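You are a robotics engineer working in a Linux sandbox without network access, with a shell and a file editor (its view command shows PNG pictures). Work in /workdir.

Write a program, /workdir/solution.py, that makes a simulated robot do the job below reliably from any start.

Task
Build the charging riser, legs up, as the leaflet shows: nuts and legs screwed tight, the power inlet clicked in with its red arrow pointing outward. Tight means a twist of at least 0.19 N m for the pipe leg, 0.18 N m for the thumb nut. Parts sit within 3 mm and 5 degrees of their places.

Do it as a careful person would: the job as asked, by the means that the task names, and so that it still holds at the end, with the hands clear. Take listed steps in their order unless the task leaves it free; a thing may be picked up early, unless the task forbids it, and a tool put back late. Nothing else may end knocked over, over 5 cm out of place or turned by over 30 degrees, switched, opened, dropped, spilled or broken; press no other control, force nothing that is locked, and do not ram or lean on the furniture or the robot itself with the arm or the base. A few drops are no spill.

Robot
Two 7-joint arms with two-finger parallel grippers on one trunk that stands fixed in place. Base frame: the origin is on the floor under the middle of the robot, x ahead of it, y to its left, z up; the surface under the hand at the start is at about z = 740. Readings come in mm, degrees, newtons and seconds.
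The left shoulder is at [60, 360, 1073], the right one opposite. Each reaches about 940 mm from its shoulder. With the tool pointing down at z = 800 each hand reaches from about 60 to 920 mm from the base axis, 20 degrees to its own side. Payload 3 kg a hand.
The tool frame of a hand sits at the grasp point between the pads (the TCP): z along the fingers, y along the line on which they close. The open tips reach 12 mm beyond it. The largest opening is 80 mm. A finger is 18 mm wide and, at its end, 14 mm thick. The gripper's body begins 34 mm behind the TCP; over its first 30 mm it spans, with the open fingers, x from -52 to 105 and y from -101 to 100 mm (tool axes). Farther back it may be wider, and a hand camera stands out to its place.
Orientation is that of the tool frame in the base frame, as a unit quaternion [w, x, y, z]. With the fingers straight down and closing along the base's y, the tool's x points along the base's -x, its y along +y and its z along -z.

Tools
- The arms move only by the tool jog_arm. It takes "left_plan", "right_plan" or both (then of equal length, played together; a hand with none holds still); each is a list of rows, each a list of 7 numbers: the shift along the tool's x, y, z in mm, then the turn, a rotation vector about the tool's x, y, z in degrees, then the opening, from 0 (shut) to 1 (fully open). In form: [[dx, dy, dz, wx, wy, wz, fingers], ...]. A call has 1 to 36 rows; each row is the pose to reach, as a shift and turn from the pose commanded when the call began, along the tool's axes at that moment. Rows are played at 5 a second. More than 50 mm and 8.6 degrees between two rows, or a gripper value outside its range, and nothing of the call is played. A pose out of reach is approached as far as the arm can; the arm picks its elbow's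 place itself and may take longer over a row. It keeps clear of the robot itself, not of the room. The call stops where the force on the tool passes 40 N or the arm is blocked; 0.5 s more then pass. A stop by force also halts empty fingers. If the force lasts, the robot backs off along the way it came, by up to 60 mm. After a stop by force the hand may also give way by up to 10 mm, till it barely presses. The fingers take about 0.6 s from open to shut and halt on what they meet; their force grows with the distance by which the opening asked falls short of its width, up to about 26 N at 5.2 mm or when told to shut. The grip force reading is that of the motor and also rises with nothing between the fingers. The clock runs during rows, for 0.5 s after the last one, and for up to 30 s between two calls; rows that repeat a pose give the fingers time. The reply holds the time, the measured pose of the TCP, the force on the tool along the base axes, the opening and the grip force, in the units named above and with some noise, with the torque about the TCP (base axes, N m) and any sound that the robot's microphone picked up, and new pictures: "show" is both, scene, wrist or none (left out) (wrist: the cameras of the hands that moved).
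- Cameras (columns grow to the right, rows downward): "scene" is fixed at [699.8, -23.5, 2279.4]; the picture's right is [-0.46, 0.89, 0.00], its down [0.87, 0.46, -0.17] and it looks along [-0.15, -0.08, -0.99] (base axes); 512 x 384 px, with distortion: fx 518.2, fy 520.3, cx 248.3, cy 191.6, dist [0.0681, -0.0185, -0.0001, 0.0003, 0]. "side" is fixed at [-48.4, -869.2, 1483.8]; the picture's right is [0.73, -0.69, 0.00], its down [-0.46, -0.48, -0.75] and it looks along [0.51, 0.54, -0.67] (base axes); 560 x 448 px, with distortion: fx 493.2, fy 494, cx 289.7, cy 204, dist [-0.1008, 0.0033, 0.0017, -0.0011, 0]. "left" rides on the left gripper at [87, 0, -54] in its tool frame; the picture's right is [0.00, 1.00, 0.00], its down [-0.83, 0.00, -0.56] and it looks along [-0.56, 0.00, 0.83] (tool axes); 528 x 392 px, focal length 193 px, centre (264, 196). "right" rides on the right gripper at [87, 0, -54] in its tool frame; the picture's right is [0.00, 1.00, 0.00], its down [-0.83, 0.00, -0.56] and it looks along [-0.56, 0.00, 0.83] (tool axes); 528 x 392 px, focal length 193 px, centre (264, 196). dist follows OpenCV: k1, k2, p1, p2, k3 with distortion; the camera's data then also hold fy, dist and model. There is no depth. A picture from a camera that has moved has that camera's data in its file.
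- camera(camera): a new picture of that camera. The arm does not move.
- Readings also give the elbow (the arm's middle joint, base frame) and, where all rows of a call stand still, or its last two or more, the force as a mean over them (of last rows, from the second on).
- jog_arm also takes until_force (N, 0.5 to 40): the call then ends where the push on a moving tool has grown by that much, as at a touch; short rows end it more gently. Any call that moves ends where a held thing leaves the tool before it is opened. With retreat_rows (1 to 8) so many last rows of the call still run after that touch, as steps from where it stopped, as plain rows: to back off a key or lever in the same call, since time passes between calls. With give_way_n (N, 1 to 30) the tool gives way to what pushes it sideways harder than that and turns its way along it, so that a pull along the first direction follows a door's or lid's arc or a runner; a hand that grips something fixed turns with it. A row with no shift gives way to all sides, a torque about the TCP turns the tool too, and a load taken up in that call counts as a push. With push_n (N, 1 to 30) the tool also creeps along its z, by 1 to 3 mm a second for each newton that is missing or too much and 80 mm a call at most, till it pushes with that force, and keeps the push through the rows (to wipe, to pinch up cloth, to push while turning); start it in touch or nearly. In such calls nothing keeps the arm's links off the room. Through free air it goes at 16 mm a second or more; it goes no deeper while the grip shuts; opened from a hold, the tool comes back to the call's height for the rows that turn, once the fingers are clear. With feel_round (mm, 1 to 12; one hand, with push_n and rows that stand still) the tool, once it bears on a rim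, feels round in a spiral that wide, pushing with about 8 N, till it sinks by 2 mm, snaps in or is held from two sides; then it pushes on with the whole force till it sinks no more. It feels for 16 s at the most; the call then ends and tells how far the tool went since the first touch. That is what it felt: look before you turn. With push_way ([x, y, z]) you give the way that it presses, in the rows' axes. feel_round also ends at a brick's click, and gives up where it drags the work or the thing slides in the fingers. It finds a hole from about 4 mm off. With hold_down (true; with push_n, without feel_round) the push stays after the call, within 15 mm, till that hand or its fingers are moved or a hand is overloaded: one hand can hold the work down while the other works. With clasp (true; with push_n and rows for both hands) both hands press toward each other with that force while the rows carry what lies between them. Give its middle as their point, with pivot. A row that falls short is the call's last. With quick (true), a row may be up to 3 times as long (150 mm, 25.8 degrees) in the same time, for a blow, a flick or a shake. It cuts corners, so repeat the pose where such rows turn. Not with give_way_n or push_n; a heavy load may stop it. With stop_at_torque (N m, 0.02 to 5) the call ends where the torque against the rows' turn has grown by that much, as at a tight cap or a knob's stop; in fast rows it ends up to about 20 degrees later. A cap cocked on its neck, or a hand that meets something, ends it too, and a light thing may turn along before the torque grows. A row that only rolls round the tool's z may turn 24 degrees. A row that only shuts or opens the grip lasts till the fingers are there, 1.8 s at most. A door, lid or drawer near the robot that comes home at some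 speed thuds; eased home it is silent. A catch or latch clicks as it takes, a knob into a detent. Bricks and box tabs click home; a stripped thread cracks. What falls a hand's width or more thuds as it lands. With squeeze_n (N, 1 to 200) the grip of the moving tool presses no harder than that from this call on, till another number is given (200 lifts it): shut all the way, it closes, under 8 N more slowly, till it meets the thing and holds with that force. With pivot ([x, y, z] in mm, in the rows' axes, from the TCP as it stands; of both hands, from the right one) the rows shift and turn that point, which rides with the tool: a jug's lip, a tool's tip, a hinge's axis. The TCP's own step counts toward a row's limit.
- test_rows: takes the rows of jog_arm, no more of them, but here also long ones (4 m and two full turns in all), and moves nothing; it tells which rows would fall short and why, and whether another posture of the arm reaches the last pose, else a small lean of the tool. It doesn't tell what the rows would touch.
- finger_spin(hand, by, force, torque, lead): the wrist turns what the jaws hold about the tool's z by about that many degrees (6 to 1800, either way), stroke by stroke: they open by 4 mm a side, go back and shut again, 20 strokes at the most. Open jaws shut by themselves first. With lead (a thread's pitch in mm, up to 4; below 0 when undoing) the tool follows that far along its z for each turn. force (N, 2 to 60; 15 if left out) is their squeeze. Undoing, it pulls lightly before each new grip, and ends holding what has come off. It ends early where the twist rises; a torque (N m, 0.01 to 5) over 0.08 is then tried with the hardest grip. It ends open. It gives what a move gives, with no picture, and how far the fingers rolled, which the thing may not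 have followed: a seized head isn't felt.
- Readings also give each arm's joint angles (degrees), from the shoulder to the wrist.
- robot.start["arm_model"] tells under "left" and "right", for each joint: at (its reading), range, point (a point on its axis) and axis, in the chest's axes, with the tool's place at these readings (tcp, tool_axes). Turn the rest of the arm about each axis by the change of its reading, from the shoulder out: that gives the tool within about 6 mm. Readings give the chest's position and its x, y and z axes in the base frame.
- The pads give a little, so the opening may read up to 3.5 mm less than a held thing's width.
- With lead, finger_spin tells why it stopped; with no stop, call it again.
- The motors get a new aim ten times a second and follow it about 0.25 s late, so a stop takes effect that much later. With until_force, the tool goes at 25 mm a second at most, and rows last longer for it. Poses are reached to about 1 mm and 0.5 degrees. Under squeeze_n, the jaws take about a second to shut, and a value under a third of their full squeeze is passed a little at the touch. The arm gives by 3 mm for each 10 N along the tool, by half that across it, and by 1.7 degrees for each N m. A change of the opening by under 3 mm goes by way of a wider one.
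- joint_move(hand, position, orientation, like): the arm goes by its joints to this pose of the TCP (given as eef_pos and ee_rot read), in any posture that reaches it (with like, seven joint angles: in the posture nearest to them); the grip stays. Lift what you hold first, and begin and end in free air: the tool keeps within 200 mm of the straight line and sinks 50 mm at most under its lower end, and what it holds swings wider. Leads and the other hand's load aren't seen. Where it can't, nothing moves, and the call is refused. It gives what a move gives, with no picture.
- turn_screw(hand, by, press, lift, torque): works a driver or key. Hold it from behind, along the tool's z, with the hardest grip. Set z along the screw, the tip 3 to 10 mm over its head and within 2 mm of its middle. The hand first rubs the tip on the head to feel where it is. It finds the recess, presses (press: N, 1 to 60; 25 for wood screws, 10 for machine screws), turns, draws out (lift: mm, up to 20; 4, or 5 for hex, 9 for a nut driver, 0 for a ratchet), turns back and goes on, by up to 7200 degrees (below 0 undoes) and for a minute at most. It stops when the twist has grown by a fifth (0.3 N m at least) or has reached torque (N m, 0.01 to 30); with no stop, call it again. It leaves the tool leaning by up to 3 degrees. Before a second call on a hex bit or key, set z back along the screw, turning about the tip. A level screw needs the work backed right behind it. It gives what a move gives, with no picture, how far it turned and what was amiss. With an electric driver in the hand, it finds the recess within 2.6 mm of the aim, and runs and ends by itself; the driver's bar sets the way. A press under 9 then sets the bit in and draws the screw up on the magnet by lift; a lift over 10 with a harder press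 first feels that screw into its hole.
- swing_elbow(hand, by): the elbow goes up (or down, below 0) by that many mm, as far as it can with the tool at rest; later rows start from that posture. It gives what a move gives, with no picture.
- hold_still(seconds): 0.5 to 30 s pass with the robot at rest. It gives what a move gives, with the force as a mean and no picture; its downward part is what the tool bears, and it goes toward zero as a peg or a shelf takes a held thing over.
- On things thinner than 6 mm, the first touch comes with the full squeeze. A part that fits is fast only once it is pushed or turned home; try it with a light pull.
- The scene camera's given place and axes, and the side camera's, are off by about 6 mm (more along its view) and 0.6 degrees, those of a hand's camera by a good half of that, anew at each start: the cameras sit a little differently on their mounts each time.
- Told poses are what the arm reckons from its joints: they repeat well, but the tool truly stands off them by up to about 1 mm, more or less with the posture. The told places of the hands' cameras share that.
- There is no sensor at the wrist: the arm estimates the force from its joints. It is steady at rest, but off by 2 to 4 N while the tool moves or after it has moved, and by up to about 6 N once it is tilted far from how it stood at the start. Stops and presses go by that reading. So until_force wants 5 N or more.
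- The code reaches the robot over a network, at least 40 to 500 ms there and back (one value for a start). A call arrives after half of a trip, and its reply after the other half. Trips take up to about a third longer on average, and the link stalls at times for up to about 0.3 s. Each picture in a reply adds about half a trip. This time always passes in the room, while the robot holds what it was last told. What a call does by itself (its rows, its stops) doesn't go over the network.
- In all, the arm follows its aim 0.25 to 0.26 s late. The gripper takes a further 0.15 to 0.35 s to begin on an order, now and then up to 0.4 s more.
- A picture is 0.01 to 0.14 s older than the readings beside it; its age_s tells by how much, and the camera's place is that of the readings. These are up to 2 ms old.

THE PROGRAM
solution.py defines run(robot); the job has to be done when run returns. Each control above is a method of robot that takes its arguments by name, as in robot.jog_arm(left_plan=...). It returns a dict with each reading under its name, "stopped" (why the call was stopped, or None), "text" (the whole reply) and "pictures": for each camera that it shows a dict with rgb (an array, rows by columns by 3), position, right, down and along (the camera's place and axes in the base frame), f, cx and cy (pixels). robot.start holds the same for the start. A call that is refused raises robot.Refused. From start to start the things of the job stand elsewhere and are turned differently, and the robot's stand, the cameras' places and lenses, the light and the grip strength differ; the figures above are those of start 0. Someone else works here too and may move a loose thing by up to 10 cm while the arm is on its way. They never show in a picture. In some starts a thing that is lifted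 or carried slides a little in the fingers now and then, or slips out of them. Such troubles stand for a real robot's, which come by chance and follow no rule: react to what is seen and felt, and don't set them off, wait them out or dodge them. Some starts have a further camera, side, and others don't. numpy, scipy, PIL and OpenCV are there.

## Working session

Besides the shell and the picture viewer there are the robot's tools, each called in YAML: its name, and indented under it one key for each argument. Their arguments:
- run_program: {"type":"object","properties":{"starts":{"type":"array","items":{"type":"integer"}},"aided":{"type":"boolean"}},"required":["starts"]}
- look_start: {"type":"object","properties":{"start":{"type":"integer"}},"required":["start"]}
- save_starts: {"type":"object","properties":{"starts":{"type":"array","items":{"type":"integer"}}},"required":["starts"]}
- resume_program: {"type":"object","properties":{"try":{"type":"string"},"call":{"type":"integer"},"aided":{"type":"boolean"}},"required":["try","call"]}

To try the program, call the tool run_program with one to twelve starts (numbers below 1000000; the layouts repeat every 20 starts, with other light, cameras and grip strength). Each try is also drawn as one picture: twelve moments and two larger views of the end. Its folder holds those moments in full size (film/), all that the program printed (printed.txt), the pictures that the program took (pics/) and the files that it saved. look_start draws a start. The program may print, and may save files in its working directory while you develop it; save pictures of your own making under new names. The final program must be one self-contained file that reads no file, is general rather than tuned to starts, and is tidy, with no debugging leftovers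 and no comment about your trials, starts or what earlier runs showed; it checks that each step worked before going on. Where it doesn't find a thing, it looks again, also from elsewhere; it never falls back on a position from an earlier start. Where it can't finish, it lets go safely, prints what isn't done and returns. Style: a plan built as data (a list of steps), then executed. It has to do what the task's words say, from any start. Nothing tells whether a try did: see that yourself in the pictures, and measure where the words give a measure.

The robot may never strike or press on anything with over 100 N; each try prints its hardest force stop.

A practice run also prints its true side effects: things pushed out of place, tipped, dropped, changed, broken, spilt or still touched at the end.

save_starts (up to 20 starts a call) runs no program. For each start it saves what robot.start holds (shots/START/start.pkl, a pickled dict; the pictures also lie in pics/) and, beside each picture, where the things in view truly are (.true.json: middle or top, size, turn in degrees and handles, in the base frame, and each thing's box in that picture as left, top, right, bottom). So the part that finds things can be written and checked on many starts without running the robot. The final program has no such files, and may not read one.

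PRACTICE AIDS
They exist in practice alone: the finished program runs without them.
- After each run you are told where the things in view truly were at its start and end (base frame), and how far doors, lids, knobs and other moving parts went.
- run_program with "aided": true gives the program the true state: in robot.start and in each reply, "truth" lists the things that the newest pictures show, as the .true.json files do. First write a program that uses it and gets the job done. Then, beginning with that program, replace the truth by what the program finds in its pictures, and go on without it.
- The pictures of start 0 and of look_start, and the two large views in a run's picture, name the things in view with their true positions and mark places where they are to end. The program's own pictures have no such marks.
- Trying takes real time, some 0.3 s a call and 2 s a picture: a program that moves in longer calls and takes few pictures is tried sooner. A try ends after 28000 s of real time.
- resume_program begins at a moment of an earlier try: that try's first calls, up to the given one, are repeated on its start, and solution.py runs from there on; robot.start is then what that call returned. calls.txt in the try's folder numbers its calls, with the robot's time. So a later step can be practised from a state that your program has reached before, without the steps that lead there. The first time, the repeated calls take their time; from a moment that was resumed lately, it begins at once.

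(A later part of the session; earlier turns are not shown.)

```bash
cd /workdir; cat src/c_vision.py
```

```text
# ---------------------------------------------------------------- seeing

def finger_solids(opening):
    """The corners of the pads and of the shanks, in the tool's frame."""
    pad = grid((-9, 9), (0, 14.5), (-7, 11))
    shank = np.r_[grid((-9, 9), (10, 15), (-6,)), grid((-9, 9), (12, 27), (-22, -36))]
    return [(solid + (0, opening / 2, 0)) * (1, side, 1) for solid in (pad, shank) for side in (1, -1)]


def ramp(value, low, high):
    return np.clip((value - low) / (high - low), 0, 1)


def sample(image, pixels, how=cv2.INTER_LINEAR):
    """The image's values at a table of pixels."""
    return cv2.remap(image, pixels.astype(np.float32), None, how, borderMode=cv2.BORDER_REPLICATE)


class Camera:
    """What is known of a hand camera: its pose in the tool's frame, and the colour in which it shows the table."""

    def __init__(self, picture, tool):
        self.mount = inv(tool) @ pose_from(picture["position"], [picture[axis] for axis in ("right", "down", "along")])
        self.table_colour = None


class View:
    """A picture of a hand camera, with the pose that the tool had."""

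    def __init__(self, picture, camera, tool, opening):
        self.camera, self.tool = camera, tool
        self.focus, self.middle = picture["f"], np.array([picture["cx"], picture["cy"]]) - 0.5
        self.rgb = cv2.GaussianBlur(picture["rgb"].astype(np.float32), (0, 0), 0.6)
        self.lab = cv2.cvtColor(self.rgb / 255, cv2.COLOR_RGB2Lab) * np.float32([1, 1.5, 1.5])
        self.clear = np.zeros(self.rgb.shape[:2], np.float32)
        self.clear[1:int(self.pixels(apply(tool, (14, 0, -34)))[1]) - 2, 1:-1] = 1
        self.blank(self.clear, finger_solids(opening), tool)
        self.clear = cv2.erode(self.clear, np.ones((7, 7)))

    @property
    def pose(self):
        return self.tool @ self.camera.mount

    def pixels(self, points):
        local = apply(inv(self.pose), points)
        return np.clip(self.middle + self.focus * local[..., :2] / np.maximum(local[..., 2:], 0.01), -9000, 9000)

    def on_level(self, pixel, z):
        ray = self.pose[:3, :3] @ np.r_[pixel - self.middle, self.focus]
        return self.pose[:3, 3] + ray * (z - self.pose[2, 3]) / ray[2]

    def blank(self, mask, solids, pose):
        for solid in solids:
            cv2.fillConvexPoly(mask, cv2.convexHull(self.pixels(apply(pose, solid)).round().astype(np.int32)), 0)

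    def without(self, parts):
        """The same picture, with these parts left out of account."""
        view = copy.copy(self)
        view.clear = self.clear.copy()
        for part in parts:
            self.blank(view.clear, part.kind.shape.solids, part.pose)
        view.clear = cv2.erode(view.clear, np.ones((5, 5)))
        return view

    @cached_property
    def shades(self):
        """For each shade, how much each pixel has of it, from 0 to 1."""
        red, green, blue = np.log((self.rgb + 8) / (self.camera.table_colour + 8)).transpose(2, 0, 1)
        cool, yellow = (blue - red) / 2, 2 * green - red - blue
        warm, grey = ramp(cool, 0.21, 0.14), ramp(cool, 0.11, 0.19) * ramp(cool, 0.46, 0.39)
        return {"warm": warm, "gold": warm * ramp(yellow, 0.05, 0.12), "blue": ramp(cool, 0.34, 0.42),
                "dark": np.maximum(grey * ramp(green, 0.75, 0.4), ramp(green, -0.7, -1.1)),
                "white": grey * ramp(green, -0.05, 0.2), "bore": ramp(green, -0.1, -0.6),
                "table": warm * ramp(yellow, 0.12, 0.06) * ramp(abs(green), 0.7, 0.5)}

    @cached_property
    def grain(self):
        """The edge at each pixel as a complex number: its strength, up to 1, and twice its normal's angle."""
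        down, right = np.gradient(self.lab, axis=(0, 1))
        return ((right + 1j * down) ** 2).sum(2) / ((right ** 2 + down ** 2).sum(2) + 6) * self.clear

    def shows(self, pixels):
        return sample(self.clear, pixels[None], cv2.INTER_NEAREST)[0] > 0

    def contour(self, shape, pose):
        """Points on the edges that the shape would show: in its own frame, in the picture, and the outward normals."""
        outlines = [self.pixels(apply(pose, solid)).astype(np.float32) for solid in shape.solids]
        orders = [cv2.convexHull(outline, returnPoints=False)[:, 0] for outline in outlines]
        loops = [solid[order[::-1]] for solid, order in zip(shape.solids, orders)]
        loops += [mark for mark in shape.marks if (inv(pose) @ self.pose)[2, 3] > mark[0, 2]]
        points, ahead = [], []
        for number, loop in enumerate(loops):
            sides = np.roll(loop, -1, axis=0) - loop
            ends = np.cumsum(norm(sides, axis=1))
            marks = np.arange(0.7, ends[-1], 0.16 * np.sqrt(ends[-1]))
            side = np.searchsorted(ends, marks)
            way = sides[side] / norm(sides[side], axis=1)[:, None]
            spots = loop[side] + sides[side] - way * (ends[side] - marks)[:, None]
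            free = np.ones(len(spots), bool)
            for other, (outline, order) in enumerate(zip(outlines, orders)):
                if other != number < len(outlines):
                    free &= [cv2.pointPolygonTest(outline[order], pixel.tolist(), False) < 0
                             for pixel in self.pixels(apply(pose, spots))]
            points.append(spots[free])
            ahead.append((spots + 0.2 * way)[free])
        points = np.vstack(points)
        pixels = self.pixels(apply(pose, points))
        normals = (self.pixels(apply(pose, np.vstack(ahead))) - pixels)[:, ::-1] * (-1, 1)
        return points, pixels, normals / (norm(normals, axis=1)[:, None] + 1e-9)

    def edges(self, shape, pose, reach):
        """Contour points that have an edge within reach pixels, that edge's pixel and normal, and how many were tried."""
        points, pixels, normals = self.contour(shape, pose)
        steps = np.arange(-reach - 0.75, reach + 0.8, 0.25)
        across = pixels[:, None] + steps[:, None] * normals[:, None]
        beside = normals[:, None, ::-1] * (-1, 1)
        profile = sum(sample(self.lab, across + k * beside, cv2.INTER_CUBIC) for k in (-1, 0, 1)) / 3
        change = profile[:, :-4] - profile[:, 4:]
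        strength = change[..., 0] if shape.bright_inside else norm(change, axis=2)
        before, here, after = strength[:, :-2], strength[:, 1:-1], strength[:, 2:]
        worth = np.where((here >= before) & (here > after) & (here > 1.5), here, 0)
        best = np.arange(len(points)), (worth * np.exp(-2 * (steps[3:-3] / reach) ** 2)).argmax(1)
        bend = np.minimum(before + after - 2 * here, -1e-6)
        offset = (steps[3:-3] + 0.125 * (before - after) / bend)[best]
        shown = self.shows(pixels)
        found = shown & (worth[best] > 0)
        return points[found], (pixels + offset[:, None] * normals)[found], normals[found], shown.sum()

    def match(self, shape, pose, span):
        """Shifts the pose on its level, by about span mm at most, to where its contour meets most edges."""
        points, pixels, normals = self.contour(shape, pose)
        middle = apply(pose, points.mean(0))
        reach = int(span * self.focus / norm(middle - self.pose[:3, 3])) + 1
        shifts = grid(*[range(-reach, reach + 1)] * 2)
        columns, rows = np.clip((pixels + shifts[:, None]).round().astype(int), 0, np.array(self.clear.T.shape) - 1).T
        scores = ((normals @ (1, -1j)) ** 2 @ self.grain[rows, columns]).real / len(points)
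        shift = self.on_level(self.pixels(middle) + shifts[scores.argmax()], middle[2]) - middle
        return scores.max(), pose_of(*shift) @ pose

    def blobs(self, kind, floor):
        """The places on this floor where the picture has a patch of the kind's colour and size, the likeliest first."""
        (height, radius), pitch = kind.core, 3.0
        xs, ys = (np.arange(-330, 330, pitch) + middle for middle in self.tool[:2, 3])
        plane = grid(xs, ys, [floor + height]).reshape(len(xs), len(ys), 3)
        pixels = self.pixels(plane)
        clear, shade = sample(self.clear, pixels), sample(self.shades[kind.shade], pixels)
        distance = norm(np.mgrid[-20:21, -20:21], axis=0) * pitch
        disc, rim = (area / area.sum() for area in (distance < radius, abs(distance - kind.radius - 9) < 4))
        score = (cv2.filter2D(shade * clear, -1, disc)
                 * cv2.filter2D(sample(self.shades["warm"], pixels) * (1 - shade) * clear, -1, rim))
        peaks = (score > 0.3) & (score == cv2.dilate(score, np.ones((11, 11))))
        return plane[peaks][np.argsort(-score[peaks])] - (0, 0, height)

    def colour_share(self, kind, pose):
        """How much of the part's core shows the kind's colour."""
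        height, radius = kind.core
        pixels = self.pixels(apply(pose, lathe((0.4 * radius, height), (0.8 * radius, height))))
        shown = self.shows(pixels)
        return sample(self.shades[kind.shade], pixels[None])[0] @ shown / max(shown.sum(), 16)


def misses(views, edges, pose):
    """How many pixels the shape's contour lies outside the edges that were found."""
    return np.concatenate([((view.pixels(apply(pose, points)) - pixels) * normals).sum(1)
                           for view, (points, pixels, normals, _) in zip(views, edges)])


def fit(shape, views, pose, free, frame=None, reaches=(3, 2, 1.5)):
    """Moves the pose along the free axes of the frame till the shape lies on the pictures' edges.

    Returns that pose and the share of the contour that agrees with it.
    """
    frame = pose_of(*pose[:3, 3]) if frame is None else frame

    def moved(values):
        return frame @ pose_of(*values[1:] @ np.eye(6)[free]) @ inv(frame) @ pose

    for reach in reaches:
        edges = [view.edges(shape, pose, reach) for view in views]
        if sum(len(found[0]) for found in edges) < 12:
            return pose, 0.0
        result = least_squares(lambda values: np.r_[misses(views, edges, moved(values)) + values[0],
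                                                    2 * values[0], 0.03 * values[1:]],
                               np.zeros(len(free) + 1), loss="cauchy", f_scale=reach / 5, ftol=1e-4)
        pose = moved(result.x)
    return pose, (abs(result.fun[:-len(result.x)]) < 0.7).sum() / sum(found[3] for found in edges)


def recognise(kind, view, guesses, span=9):
    """The pose of a part near the best of the guessed poses, and how sure that is, from 0 to 1."""
    score, pose = max((view.match(kind.shape, guess, span) for guess in guesses), key=lambda match: match[0])
    if score < 0.3:
        return pose, 0.0
    pose, agreement = fit(kind.shape, [view], pose, [X, Y] + [RZ] * bool(kind.symmetry))
    return pose, score * agreement * min(1, 1.3 * view.colour_share(kind, pose))


def spot(loops, views, middle, span, turns):
    """Finds a large bright outline roughly, within span mm of the pose `middle` and on its level."""
    pitch = 3.0
    half = int(norm(np.vstack(loops), axis=1).max() / pitch) + 4
    steps = np.arange(-span // pitch - half, span // pitch + half) * pitch
    plane = grid(steps, steps, [0]).reshape(len(steps), len(steps), 3)
    slopes, seen, best = 0, 0.5, (-1, None)
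    for view in views:
        pixels = view.pixels(apply(middle, plane))
        slope = np.dstack(np.gradient(cv2.GaussianBlur(sample(view.lab[..., 0], pixels), (0, 0), 1.2)))
        clear = sample(view.clear, pixels)[..., None]
        slopes, seen = slopes + slope * clear / (norm(slope, axis=2, keepdims=True) + 1.5), seen + clear
    for turn in turns:
        mask = np.zeros((2 * half + 1, 2 * half + 1), np.float32)
        corners = [loop[:, :2] @ pose_of(rz=turn)[1::-1, :2].T / pitch + half for loop in loops]
        cv2.fillPoly(mask, [loop.round().astype(np.int32) for loop in corners], 1)
        template = np.dstack(np.gradient(cv2.GaussianBlur(mask, (0, 0), 1.2)))
        scores = cv2.matchTemplate(slopes / seen, template / norm(template, axis=2).sum(), cv2.TM_CCORR)
        _, score, _, (column, row) = cv2.minMaxLoc(scores)
        if score > best[0]:
            best = score, middle @ pose_of(*plane[row + half, column + half], rz=turn)
    return best[::-1]


def calibrate(views, board):
    """Finds the mount of the views' camera together with the board's pose, which is returned with its agreement."""
    camera = views[0].camera
    for reach in (6, 4, 2, 1.5):
        edges, mount = [view.edges(BOARD, board, reach) for view in views], camera.mount

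        def errors(values):
            camera.mount = mount @ pose_of(*values[:6])
            return np.r_[misses(views, edges, board @ pose_of(*values[6:9], rz=values[9])) + values[10],
                         0.01 * values]

        values = least_squares(errors, np.zeros(11), loss="cauchy", f_scale=reach / 5, ftol=1e-5).x
        camera.mount, board = mount @ pose_of(*values[:6]), board @ pose_of(*values[6:9], rz=values[9])
    return fit(BOARD, views, board, [X, Y, Z, RZ], reaches=(1.5,))
```

```bash
cd /workdir; cat src/d_arm.py src/dev.py
```

```text
# ---------------------------------------------------------------- arms

FINGERS_DOWN = pose_of(ry=180)
WRIST_MIDDLE, WRIST_SPAN = -45, 150     # the part of joint 7's range that plans may use
STROKE = 270                            # of the wrist in screwing
TOUCH = 8                               # N
TIPS = 13                               # how far the fingers reach beyond the grasp point
ROW_SHIFT, ROW_TURN, ROW_ROLL, MOST_ROWS = 45, 8.4, 23.5, 36


class Linkage:
    """The kinematics of one arm."""

    def __init__(self, model, chest):
        self.zero = np.array(model["at"])
        self.points = apply(chest, model["point"])
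        self.axes = np.array([chest[:3, :3] @ axis / norm(axis) for axis in model["axis"]])
        self.tool = chest @ pose_from(model["tcp"], model["tool_axes"])
        self.shoulder = self.points[0]
        self.roll_sign = np.sign(self.axes[6] @ self.tool[:3, 2])

    def forward(self, joints):
        """The tool's pose, and a point on each joint's axis with that axis."""
        motion, points, axes = np.eye(4), [], []
        for point, axis, angle in zip(self.points, self.axes, joints - self.zero):
            points.append(apply(motion, point))
            axes.append(motion[:3, :3] @ axis)
            turn = pose_of(0, 0, 0, *axis * angle)
            turn[:3, 3] = point - apply(turn, point)
            motion = motion @ turn
        return motion @ self.tool, np.array(points), np.array(axes)

    def bearing(self, pose):
        return np.degrees(np.arctan2(pose[1, 3] - self.shoulder[1], pose[0, 3] - self.shoulder[0]))

    def posture(self, pose):
        """The joint angles that reach the pose with the elbow up, or None."""
        joints = np.array([self.bearing(pose) * np.sign(self.axes[0, 2]), 20, 0, 125, 0, 35, 0])
        joints[6] = self.roll_sign * yaw_of(inv(self.forward(joints)[0]) @ pose)
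        ease = np.array([1, 1, 0.2, 1, 1, 1, 1])
        for _ in range(25):
            tool, points, axes = self.forward(joints)
            error = np.r_[pose[:3, 3] - tool[:3, 3], 300 * np.radians(vector_of(pose @ inv(tool))[3:])]
            if norm(error) < 1:
                joints[6] = WRIST_MIDDLE + wrapped(joints[6] - WRIST_MIDDLE)
                return joints
            slope = np.c_[np.cross(axes, tool[:3, 3] - points), 300 * axes].T * ease
            step = np.degrees(ease * (slope.T @ np.linalg.solve(slope @ slope.T + 25 * np.eye(6), error)))
            joints += step / max(1, abs(step).max() / 30)
            joints[3] = max(joints[3], 44)
        return None

    def reaches(self, pose):
        """Whether the pose is reached with room to spare in the elbow and the wrist."""
        joints = self.posture(pose)
        return joints is not None and 50 < joints[3] < 168 and abs(joints[6] - WRIST_MIDDLE) < WRIST_SPAN

    def forearm_skin(self, joints):
        """Points on the underside of balls that cover the wrist and the forearm."""
        _, points, axes = self.forward(joints)
        wrist, elbow, inward = points[5], points[3], -np.sign(self.shoulder[1]) * axes[5]
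        balls = [(0, -10, 50), (0, 75, 52), (0.15, 80, 42), (0.3, 75, 38), (0.45, 60, 42), (0.6, 15, 62)]
        return np.vstack([wrist + part * (elbow - wrist) + aside * inward + radius * BALL_SKIN
                          for part, aside, radius in balls])


HAND_SKIN = np.vstack([skin(solid, 12) for solid in (
    grid((-30, 30), (-101, 101), (-100, -34)), grid((-52, -30), (-25, 25), (-75, -34)),     # body
    grid((30, 112), (-24, 24), (-90, -40)), lathe((85, -125), (85, -190)))])                # camera, wrist
FINGER_SKIN = np.vstack([skin(solid, 4) for solid in finger_solids(0)[::2]])
BALL_SKIN = np.vstack([ring(np.cos(angle), -np.sin(angle), 12) for angle in (0, 0.6, 1.2)])


def fingers_skin(*openings):
    return np.vstack([(FINGER_SKIN + (0, opening / 2, 0)) * (1, side, 1) for opening in openings for side in (1, -1)])


class Arm:
    """One arm: its latest readings, the pose it was last told to hold, and its moves."""

    def __init__(self, robot, side):
        start = robot.start
        self.robot, self.side, self.outward = robot, side, 1 if side == "left" else -1
        self.linkage = Linkage(start["arm_model"][side], pose_from(start["chest position"], start["chest axes"]))
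        self.load = None    # the part in the fingers, with its pose in the tool's frame
        self.sounds = []    # of catches that took or let go
        self.read(start)
        self.aim, self.jaws = self.pose, self.opening
        self.camera = Camera(start["pictures"][side], self.pose)

    def read(self, reply):
        w, x, y, z = reply[f"{self.side}_ee_rot"]
        self.pose = pose_of(*reply[f"{self.side}_eef_pos"], *Rotation.from_quat([x, y, z, w]).as_rotvec(degrees=True))
        self.joints = np.array(reply[f"{self.side}_joint angles"])
        self.opening = reply[f"{self.side}_opening"]
        self.sounds += re.findall("snap|click|pop", str(reply.get("heard", "")))
        self.force = np.array(reply[f"{self.side}_force"])  #DEV
        self.twist = -float(self.pose[:3, 2] @ reply[f"{self.side}_ft_torque"])

    def call(self, control, **arguments):
        try:
            reply = getattr(self.robot, control)(**arguments)
        except self.robot.Refused as refusal:
            raise Trouble(f"the {self.side} arm refused a move: {refusal}") from refusal
        self.read(reply)
        trace_call(self, control, arguments, reply)  #DEV
        return reply

    def look(self):
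        reply = self.robot.camera(camera=self.side)
        log_view(self, reply)  #DEV
        return View(reply["pictures"][self.side], self.camera, self.pose, self.opening)

    def play(self, poses, jaws=None, **options):
        """Plays one row for each pose, with the openings in mm. Tells whether a stop that was asked for ended it."""
        jaws = np.broadcast_to(self.jaws if jaws is None else jaws, len(poses))
        rows = [[*vector_of(inv(self.aim) @ pose).round(3).tolist(), float(np.clip(opening / 80, 0, 1))]
                for pose, opening in zip(poses, jaws)]
        reply = self.call("jog_arm", **{f"{self.side}_plan": rows}, **options)
        text, stopped, self.jaws = reply["text"], reply["stopped"], jaws[-1]
        short = abs(vector_of(inv(poses[-1]) @ self.pose)).max() > 4
        if "on the row's line" in text:
            self.aim = nearest_on([self.aim, *poses], self.pose)
        elif stopped or short:
            self.aim = self.pose
        else:
            self.aim = poses[-1] @ pose_of(*0.1 * vector_of(inv(poses[-1]) @ self.pose))
        if self.load and ("left the tool" in text or self.opening < 8):
            name, self.load = self.load.kind.name, None
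            raise Trouble(f"the {name} slipped out of the fingers")
        if short and ("out of reach" in text or (stopped and not options) or "blocked" in text):
            raise Trouble(f"the {self.side} arm fell short: {stopped or 'out of reach'}")
        return bool(stopped)

    def follow(self, poses, jaws=None, **options):
        return any(self.play(poses[first:first + MOST_ROWS], jaws, **options)
                   for first in range(0, len(poses), MOST_ROWS))

    def move(self, pose, jaws=None, stride=ROW_SHIFT):
        self.follow(line(self.aim, pose, stride) + [pose], jaws)

    def feel_toward(self, pose, force=TOUCH):
        """Goes there slowly, and tells whether something withstood that force on the way."""
        return self.follow(line(self.aim, pose, 2.5 if force <= TOUCH else 1), until_force=force)

    def set_jaws(self, opening):
        self.play([self.aim], opening)

    def wrist_room(self, way):
        """How far the tool can still roll, that way round its z."""
        return way * STROKE / 2 - self.linkage.roll_sign * (self.joints[6] - WRIST_MIDDLE)

    def raise_elbow(self):
        """Swings the elbow back up, with the tool at rest, once it has strayed aside."""
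        if abs(self.joints[2]) > 35:
            self.call("swing_elbow", hand=self.side, by=300)

    def repose(self, pose):
        """Goes to the pose by the joints, to end with the elbow up. Tells whether there was a way."""
        x, y, z, w = Rotation.from_matrix(pose[:3, :3]).as_quat().tolist()
        try:
            self.call("joint_move", hand=self.side, position=pose[:3, 3].tolist(), orientation=[w, x, y, z],
                      like=self.linkage.posture(pose).tolist())
        except Trouble:
            return False
        self.aim = self.pose
        return True


def line(start, end, stride=ROW_SHIFT, roll=None):
    """Row poses from start to end. Of the rolls round the tool's z that lead there, the one nearest `roll` is taken."""
    across = np.cross(start[:3, 2], end[:3, 2])
    lean = across / max(norm(across), 1e-9) * np.degrees(np.arctan2(norm(across), start[:3, 2] @ end[:3, 2]))
    spin = yaw_of(inv(pose_of(0, 0, 0, *lean) @ start) @ end)
    if roll is not None:
        spin = roll + wrapped(spin - roll)
    shift = end[:3, 3] - start[:3, 3]
    count = max(1, int(np.ceil(max(norm(shift) / stride, np.hypot(norm(lean), spin) / ROW_TURN))))
    poses = []
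    for part in np.arange(1, count + 1) / count:
        poses.append(pose_of(0, 0, 0, *lean * part) @ start @ pose_of(rz=spin * part))
        poses[-1][:3, 3] = start[:3, 3] + shift * part
    return poses


def nearest_on(poses, pose):
    """The place on a path of row poses that comes nearest to the pose."""
    path = [start @ pose_of(*part * vector_of(inv(start) @ end))
            for start, end in zip(poses, poses[1:]) for part in np.linspace(0, 1, 25)]
    return min(path, key=lambda place: norm((place - pose) * (50, 50, 50, 1)))


def rolls(start, angle, stride=ROW_ROLL):
    """Row poses that only roll round the tool's z."""
    count = max(1, int(np.ceil(abs(angle) / stride)))
    return [start @ pose_of(rz=angle * k / count) for k in range(1, count + 1)]



import pickle, time, sys
np.set_printoptions(precision=2, suppress=True, linewidth=220)
TRACE = open("trace.txt", "w")
VIEWS = open("views.pkl", "wb")
NCALL = [0, 0]
def note(*a):
    print("##", *a, file=TRACE, flush=True)
def trace_call(arm, control, arguments, reply):
    NCALL[0] += 1
    extra = [l.replace("the commanded pose now lies on the row's line, as far along as the tool got", "").replace("the force on the tool changed by as much as was asked", "TOUCH").replace("the commanded pose is now the measured one", "") for l in reply["text"].split("\n") if not l.startswith(("left_", "right_", "chest", "time_s", "left joints", "right joints", "stops so far"))]
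    args = {("n" if k.endswith("plan") else k): (len(v) if k.endswith("plan") else v) for k, v in arguments.items() if k not in ("position", "orientation", "like", "hand", "camera")}
    e = vector_of(arm.pose @ inv(FINGERS_DOWN))
    print(NCALL[0], reply["time_s"], arm.side[0], control[:3], " ".join(f"{k[:5]}={v}" for k, v in args.items()), *e[:3].round(1), "y%.1f t%.1f" % (yaw_of(arm.pose @ inv(FINGERS_DOWN)), 180 - tilt_of(arm.pose)), "F", *arm.force.round().astype(int), "tw%.2f" % arm.twist, "o%.1f" % arm.opening, "j", *arm.joints.round().astype(int), *extra, file=TRACE, flush=True)
def log_view(arm, reply):
    NCALL[0] += 1
    picture, truth = reply["pictures"][arm.side], reply.get("truth")
    why = sys._getframe(2).f_code.co_name
    print(NCALL[0], "view", NCALL[1], why, file=TRACE, flush=True)
    pickle.dump(dict(n=NCALL[1], call=NCALL[0], why=why, side=arm.side, picture=picture, truth=truth, mount=arm.camera.mount, colour=arm.camera.table_colour, tool=arm.pose, opening=arm.opening, load=arm.load and (arm.load.kind.name, arm.load.pose)), VIEWS); VIEWS.flush()
    NCALL[1] += 1
def resumed(robot):
    for side in ("left", "right"):
        robot.start.setdefault("pictures", {})[side] = robot.camera(camera=side)["pictures"][side]
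    if "arm_model" not in robot.start:
        robot.start["arm_model"] = {'left': {'at': [29.81, -5.07, 4.46, 128.45, 0.5, 56.62, 34.01], 'range': [[-164.0, 164.0], [-99.0, 99.0], [-164.0, 164.0], [6.0, 174.0], [-164.0, 164.0], [-33.0, 179.0], [-209.0, 119.0]], 'point': [[60.0, 360.0, 0.0], [60.0, 360.0, 0.0], [35.8, 373.9, 314.8], [103.7, 327.6, 322.0], [406.7, 122.4, 179.5], [406.7, 122.4, 179.5], [479.7, 73.2, 72.5]], 'axis': [[0.0, 0.0, -1.0], [0.4971, 0.8677, 0.0], [0.0766, -0.0439, -0.9961], [0.5629, 0.8265, 0.0069], [-0.6922, 0.4668, 0.5505], [0.5589, 0.8292, -0.0004], [0.0005, 0.0001, 1.0]], 'slides': [False, False, False, False, False, False, False], 'tcp': [479.6, 73.2, -27.5], 'tool_axes': [[-1.0, -0.0005, 0.0005], [-0.0005, 1.0, -0.0001], [-0.0005, -0.0001, -1.0]]}, 'right': {'at': [-12.02, -8.19, 0.67, 136.19, 0.12, 51.94, -11.37], 'range': [[-164.0, 164.0], [-99.0, 99.0], [-164.0, 164.0], [6.0, 174.0], [-164.0, 164.0], [-33.0, 179.0], [-209.0, 119.0]], 'point': [[60.0, -360.0, 0.0], [60.0, -360.0, 0.0], [16.0, -350.6, 312.8], [96.1, -366.7, 324.5], [442.5, -436.5, 153.1], [442.5, -436.5, 153.1], [528.8, -454.0, 46.2]], 'axis': [[0.0, 0.0, 1.0], [0.2082, 0.9781, 0.0], [-0.1393, 0.0296, 0.9898], [0.1968, 0.9804, -0.0017], [0.7724, -0.1561, -0.6157], [0.1981, 0.9802, 0.0], [0.001, -0.0002, -1.0]], 'slides': [False, False, False, False, False, False, False], 'tcp': [528.9, -454.0, -53.8], 'tool_axes': [[-1.0, 0.001, -0.001], [0.001, 1.0, -0.0002], [0.001, -0.0002, -1.0]]}}
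```

```bash
cd /workdir; cat src/e_bench.py
```

```text
# ---------------------------------------------------------------- the workbench

SURE = 0.35     # the least score of a part that counts as seen


@dataclass(eq=False)
class Part:
    kind: Kind
    pose: np.ndarray
    score: float = 1.0
    failed: list = field(default_factory=list)     # the grasps that were tried on it


class Relief:
    """A map of how high things stand on the table."""
    PITCH, CORNER, CELLS = 2.0, np.array([0, -1000]), (600, 1000)

    def __init__(self, table, things):
        self.heights = np.full(self.CELLS, table, np.float32)
        solids = [apply(pose, solid) for solids, pose in things for solid in solids]
        for solid in sorted(solids, key=lambda solid: solid[:, 2].max()):
            cv2.fillConvexPoly(self.heights, cv2.convexHull(self.cells(solid)[:, ::-1]), solid[:, 2].max())
        self.widened = {0: self.heights}

    def cells(self, points):
        return ((points[:, :2] - self.CORNER) / self.PITCH).round().astype(np.int32)

    def headroom(self, points, margin):
        """How far the points stay above everything that lies within the margin beside them."""
        if margin not in self.widened:
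            size = 2 * round(margin / self.PITCH) + 1
            self.widened[margin] = cv2.dilate(self.heights, cv2.getStructuringElement(cv2.MORPH_ELLIPSE, (size, size)))
        rows, columns = np.clip(self.cells(points), 0, np.array(self.CELLS) - 1).T
        return (points[:, 2] - self.widened[margin][rows, columns]).min()

    def elbow_room(self, points):
        """The widest margin, of a few, with which the points are clear."""
        return next((margin for margin in (20, 12, 8, 4, 2) if self.headroom(points, margin) > -0.5), 0)


class Bench:
    """Where the board, the fixtures and the parts were last seen."""

    def __init__(self, board):
        self.board, self.table = board, board[2, 3] - BOARD_HEIGHT
        self.leaflet = self.rack = self.battens = None
        self.loose, self.fitted = [], []
        self.on_table = list(apply(board, BOARD_SOLIDS[0]))

    def seat(self, step):
        return self.board @ pose_of(*step.seat)

    def fixtures(self):
        things = zip((BOARD_SOLIDS, RACK_SOLIDS, BATTEN_SOLIDS, LEAFLET_SOLIDS),
                     (self.board, self.rack, self.battens, self.leaflet))
        return [thing for thing in things if thing[1] is not None]

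    def relief(self, without=None):
        parts = [part for part in self.loose + self.fitted if part is not without]
        return Relief(self.table, self.fixtures() + [(part.kind.shape.solids, part.pose) for part in parts])

    def find_fixtures(self, views):
        rack, score = spot(RACK_OUTLINE, views, raised(self.board, RACK_HEIGHT - BOARD_HEIGHT), 550, range(-90, 90, 2))
        self.rack = rack if score > 0.35 else self.rack
        behind = self.board @ pose_of(300, 0, -BOARD_HEIGHT)
        leaflet, score = spot(LEAFLET_OUTLINE, views, behind, 135, range(-30, 31))
        self.leaflet = leaflet if score > 0.25 else self.leaflet
        note("fixtures", vector_of(inv(self.board) @ rack), vector_of(inv(self.board) @ leaflet), score)  #DEV

    def follow_board(self, view, *held):
        """Brings the board's pose up to date, as it lies loose."""
        view = view.without(self.fitted + list(held))
        board, agreement = max((fit(BOARD, [view], self.board, [X, Y, Z, RZ], reaches=reaches)
                                for reaches in ((3, 2, 1.5), (12, 8, 4, 2, 1.5))), key=lambda result: result[1])
        note("board", vector_of(inv(self.board) @ board), round(agreement, 2))  #DEV
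        if agreement > 0.5:
            for part in self.fitted:
                part.pose = board @ inv(self.board) @ part.pose
            self.board = board

    def guesses(self, kind, view, ground):
        """For each patch of the picture that may be a part of this kind, the poses that it might have."""
        if kind is PLATE:
            for floor in (BATTEN_HEIGHT, 0):
                middle = pose_of(*view.tool[:2, 3], self.table + floor + kind.height)
                pose, _ = spot([rectangle(-27, 27, -100, 100)], [view], middle, 270, range(-90, 90, 2))
                yield [raised(pose, -kind.height)]
            return
        for floor in self.table + np.array([0, RACK_HEIGHT, BOARD_HEIGHT]):
            for place in view.blobs(kind, floor)[:12]:
                if abs(ground.headroom(place[None], 0)) < 2:
                    yield [pose_of(*place, rz=yaw) for yaw in np.arange(0, kind.symmetry or 1, 250 / kind.radius)]

    def notice(self, view):
        """Records the loose parts that the picture shows, and returns them."""
        ground, found = Relief(self.table, self.fixtures()[:2]), []
        unexplained = view.clear.copy()
        if self.leaflet is not None:
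            view.blank(unexplained, LEAFLET_SOLIDS, self.leaflet)
        for part in self.fitted:
            view.blank(unexplained, part.kind.shape.solids, part.pose)

        def is_new(kind, pose):
            return sample(unexplained, view.pixels(apply(pose, [[(0, 0, kind.core[0])]])))[0, 0] > 0.5

        for kind in (LEG, PLATE, FLANGE, COIL, FOAM, INLET, NUT, GLIDE):
            if kind not in [step.kind for step in PLAN[len(self.fitted):]]:
                continue
            sightings = [Part(kind, *recognise(kind, view, poses))
                         for poses in self.guesses(kind, view, ground) if is_new(kind, poses[0])]
            for part in sorted(sightings, key=lambda part: -part.score):
                if part.score > SURE and is_new(kind, part.pose):
                    view.blank(unexplained, kind.shape.solids, part.pose)
                    found.append(self.record(part))
        return found

    def record(self, seen):
        """Adds a sighting to the list of loose parts, or brings the part that it shows up to date."""
        if seen.kind is PLATE and self.battens is None and seen.pose[2, 3] > self.table + 5:
            self.battens = seen.pose
        if seen.score > 0.55:
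            self.on_table.append(seen.pose[:3, 3])
        for part in self.loose:
            if part.kind is seen.kind and norm((part.pose - seen.pose)[:2, 3]) < 24:
                if seen.score > part.score - 0.2:
                    part.pose = seen.pose
                part.score = max(part.score, seen.score)
                return part
        self.loose.append(seen)
        return seen

    def free_spots(self, kind):
        """Places on the table with room for a part and the fingers, the roomiest first."""
        relief, outline = self.relief(), cv2.convexHull(np.float32(self.on_table)[:, :2].copy())
        room = cv2.distanceTransform(np.uint8(relief.heights < self.table + 1), cv2.DIST_L2, 5) * relief.PITCH
        places = grid(range(300, 900, 16), range(-700, 700, 16), [self.table])
        places = places[[cv2.pointPolygonTest(outline, place[:2].tolist(), False) > 0 for place in places]]
        rooms = room[tuple(relief.cells(places).T)]
        return [(place, room) for place, room in zip(places, rooms - kind.radius) if room > 10]
```

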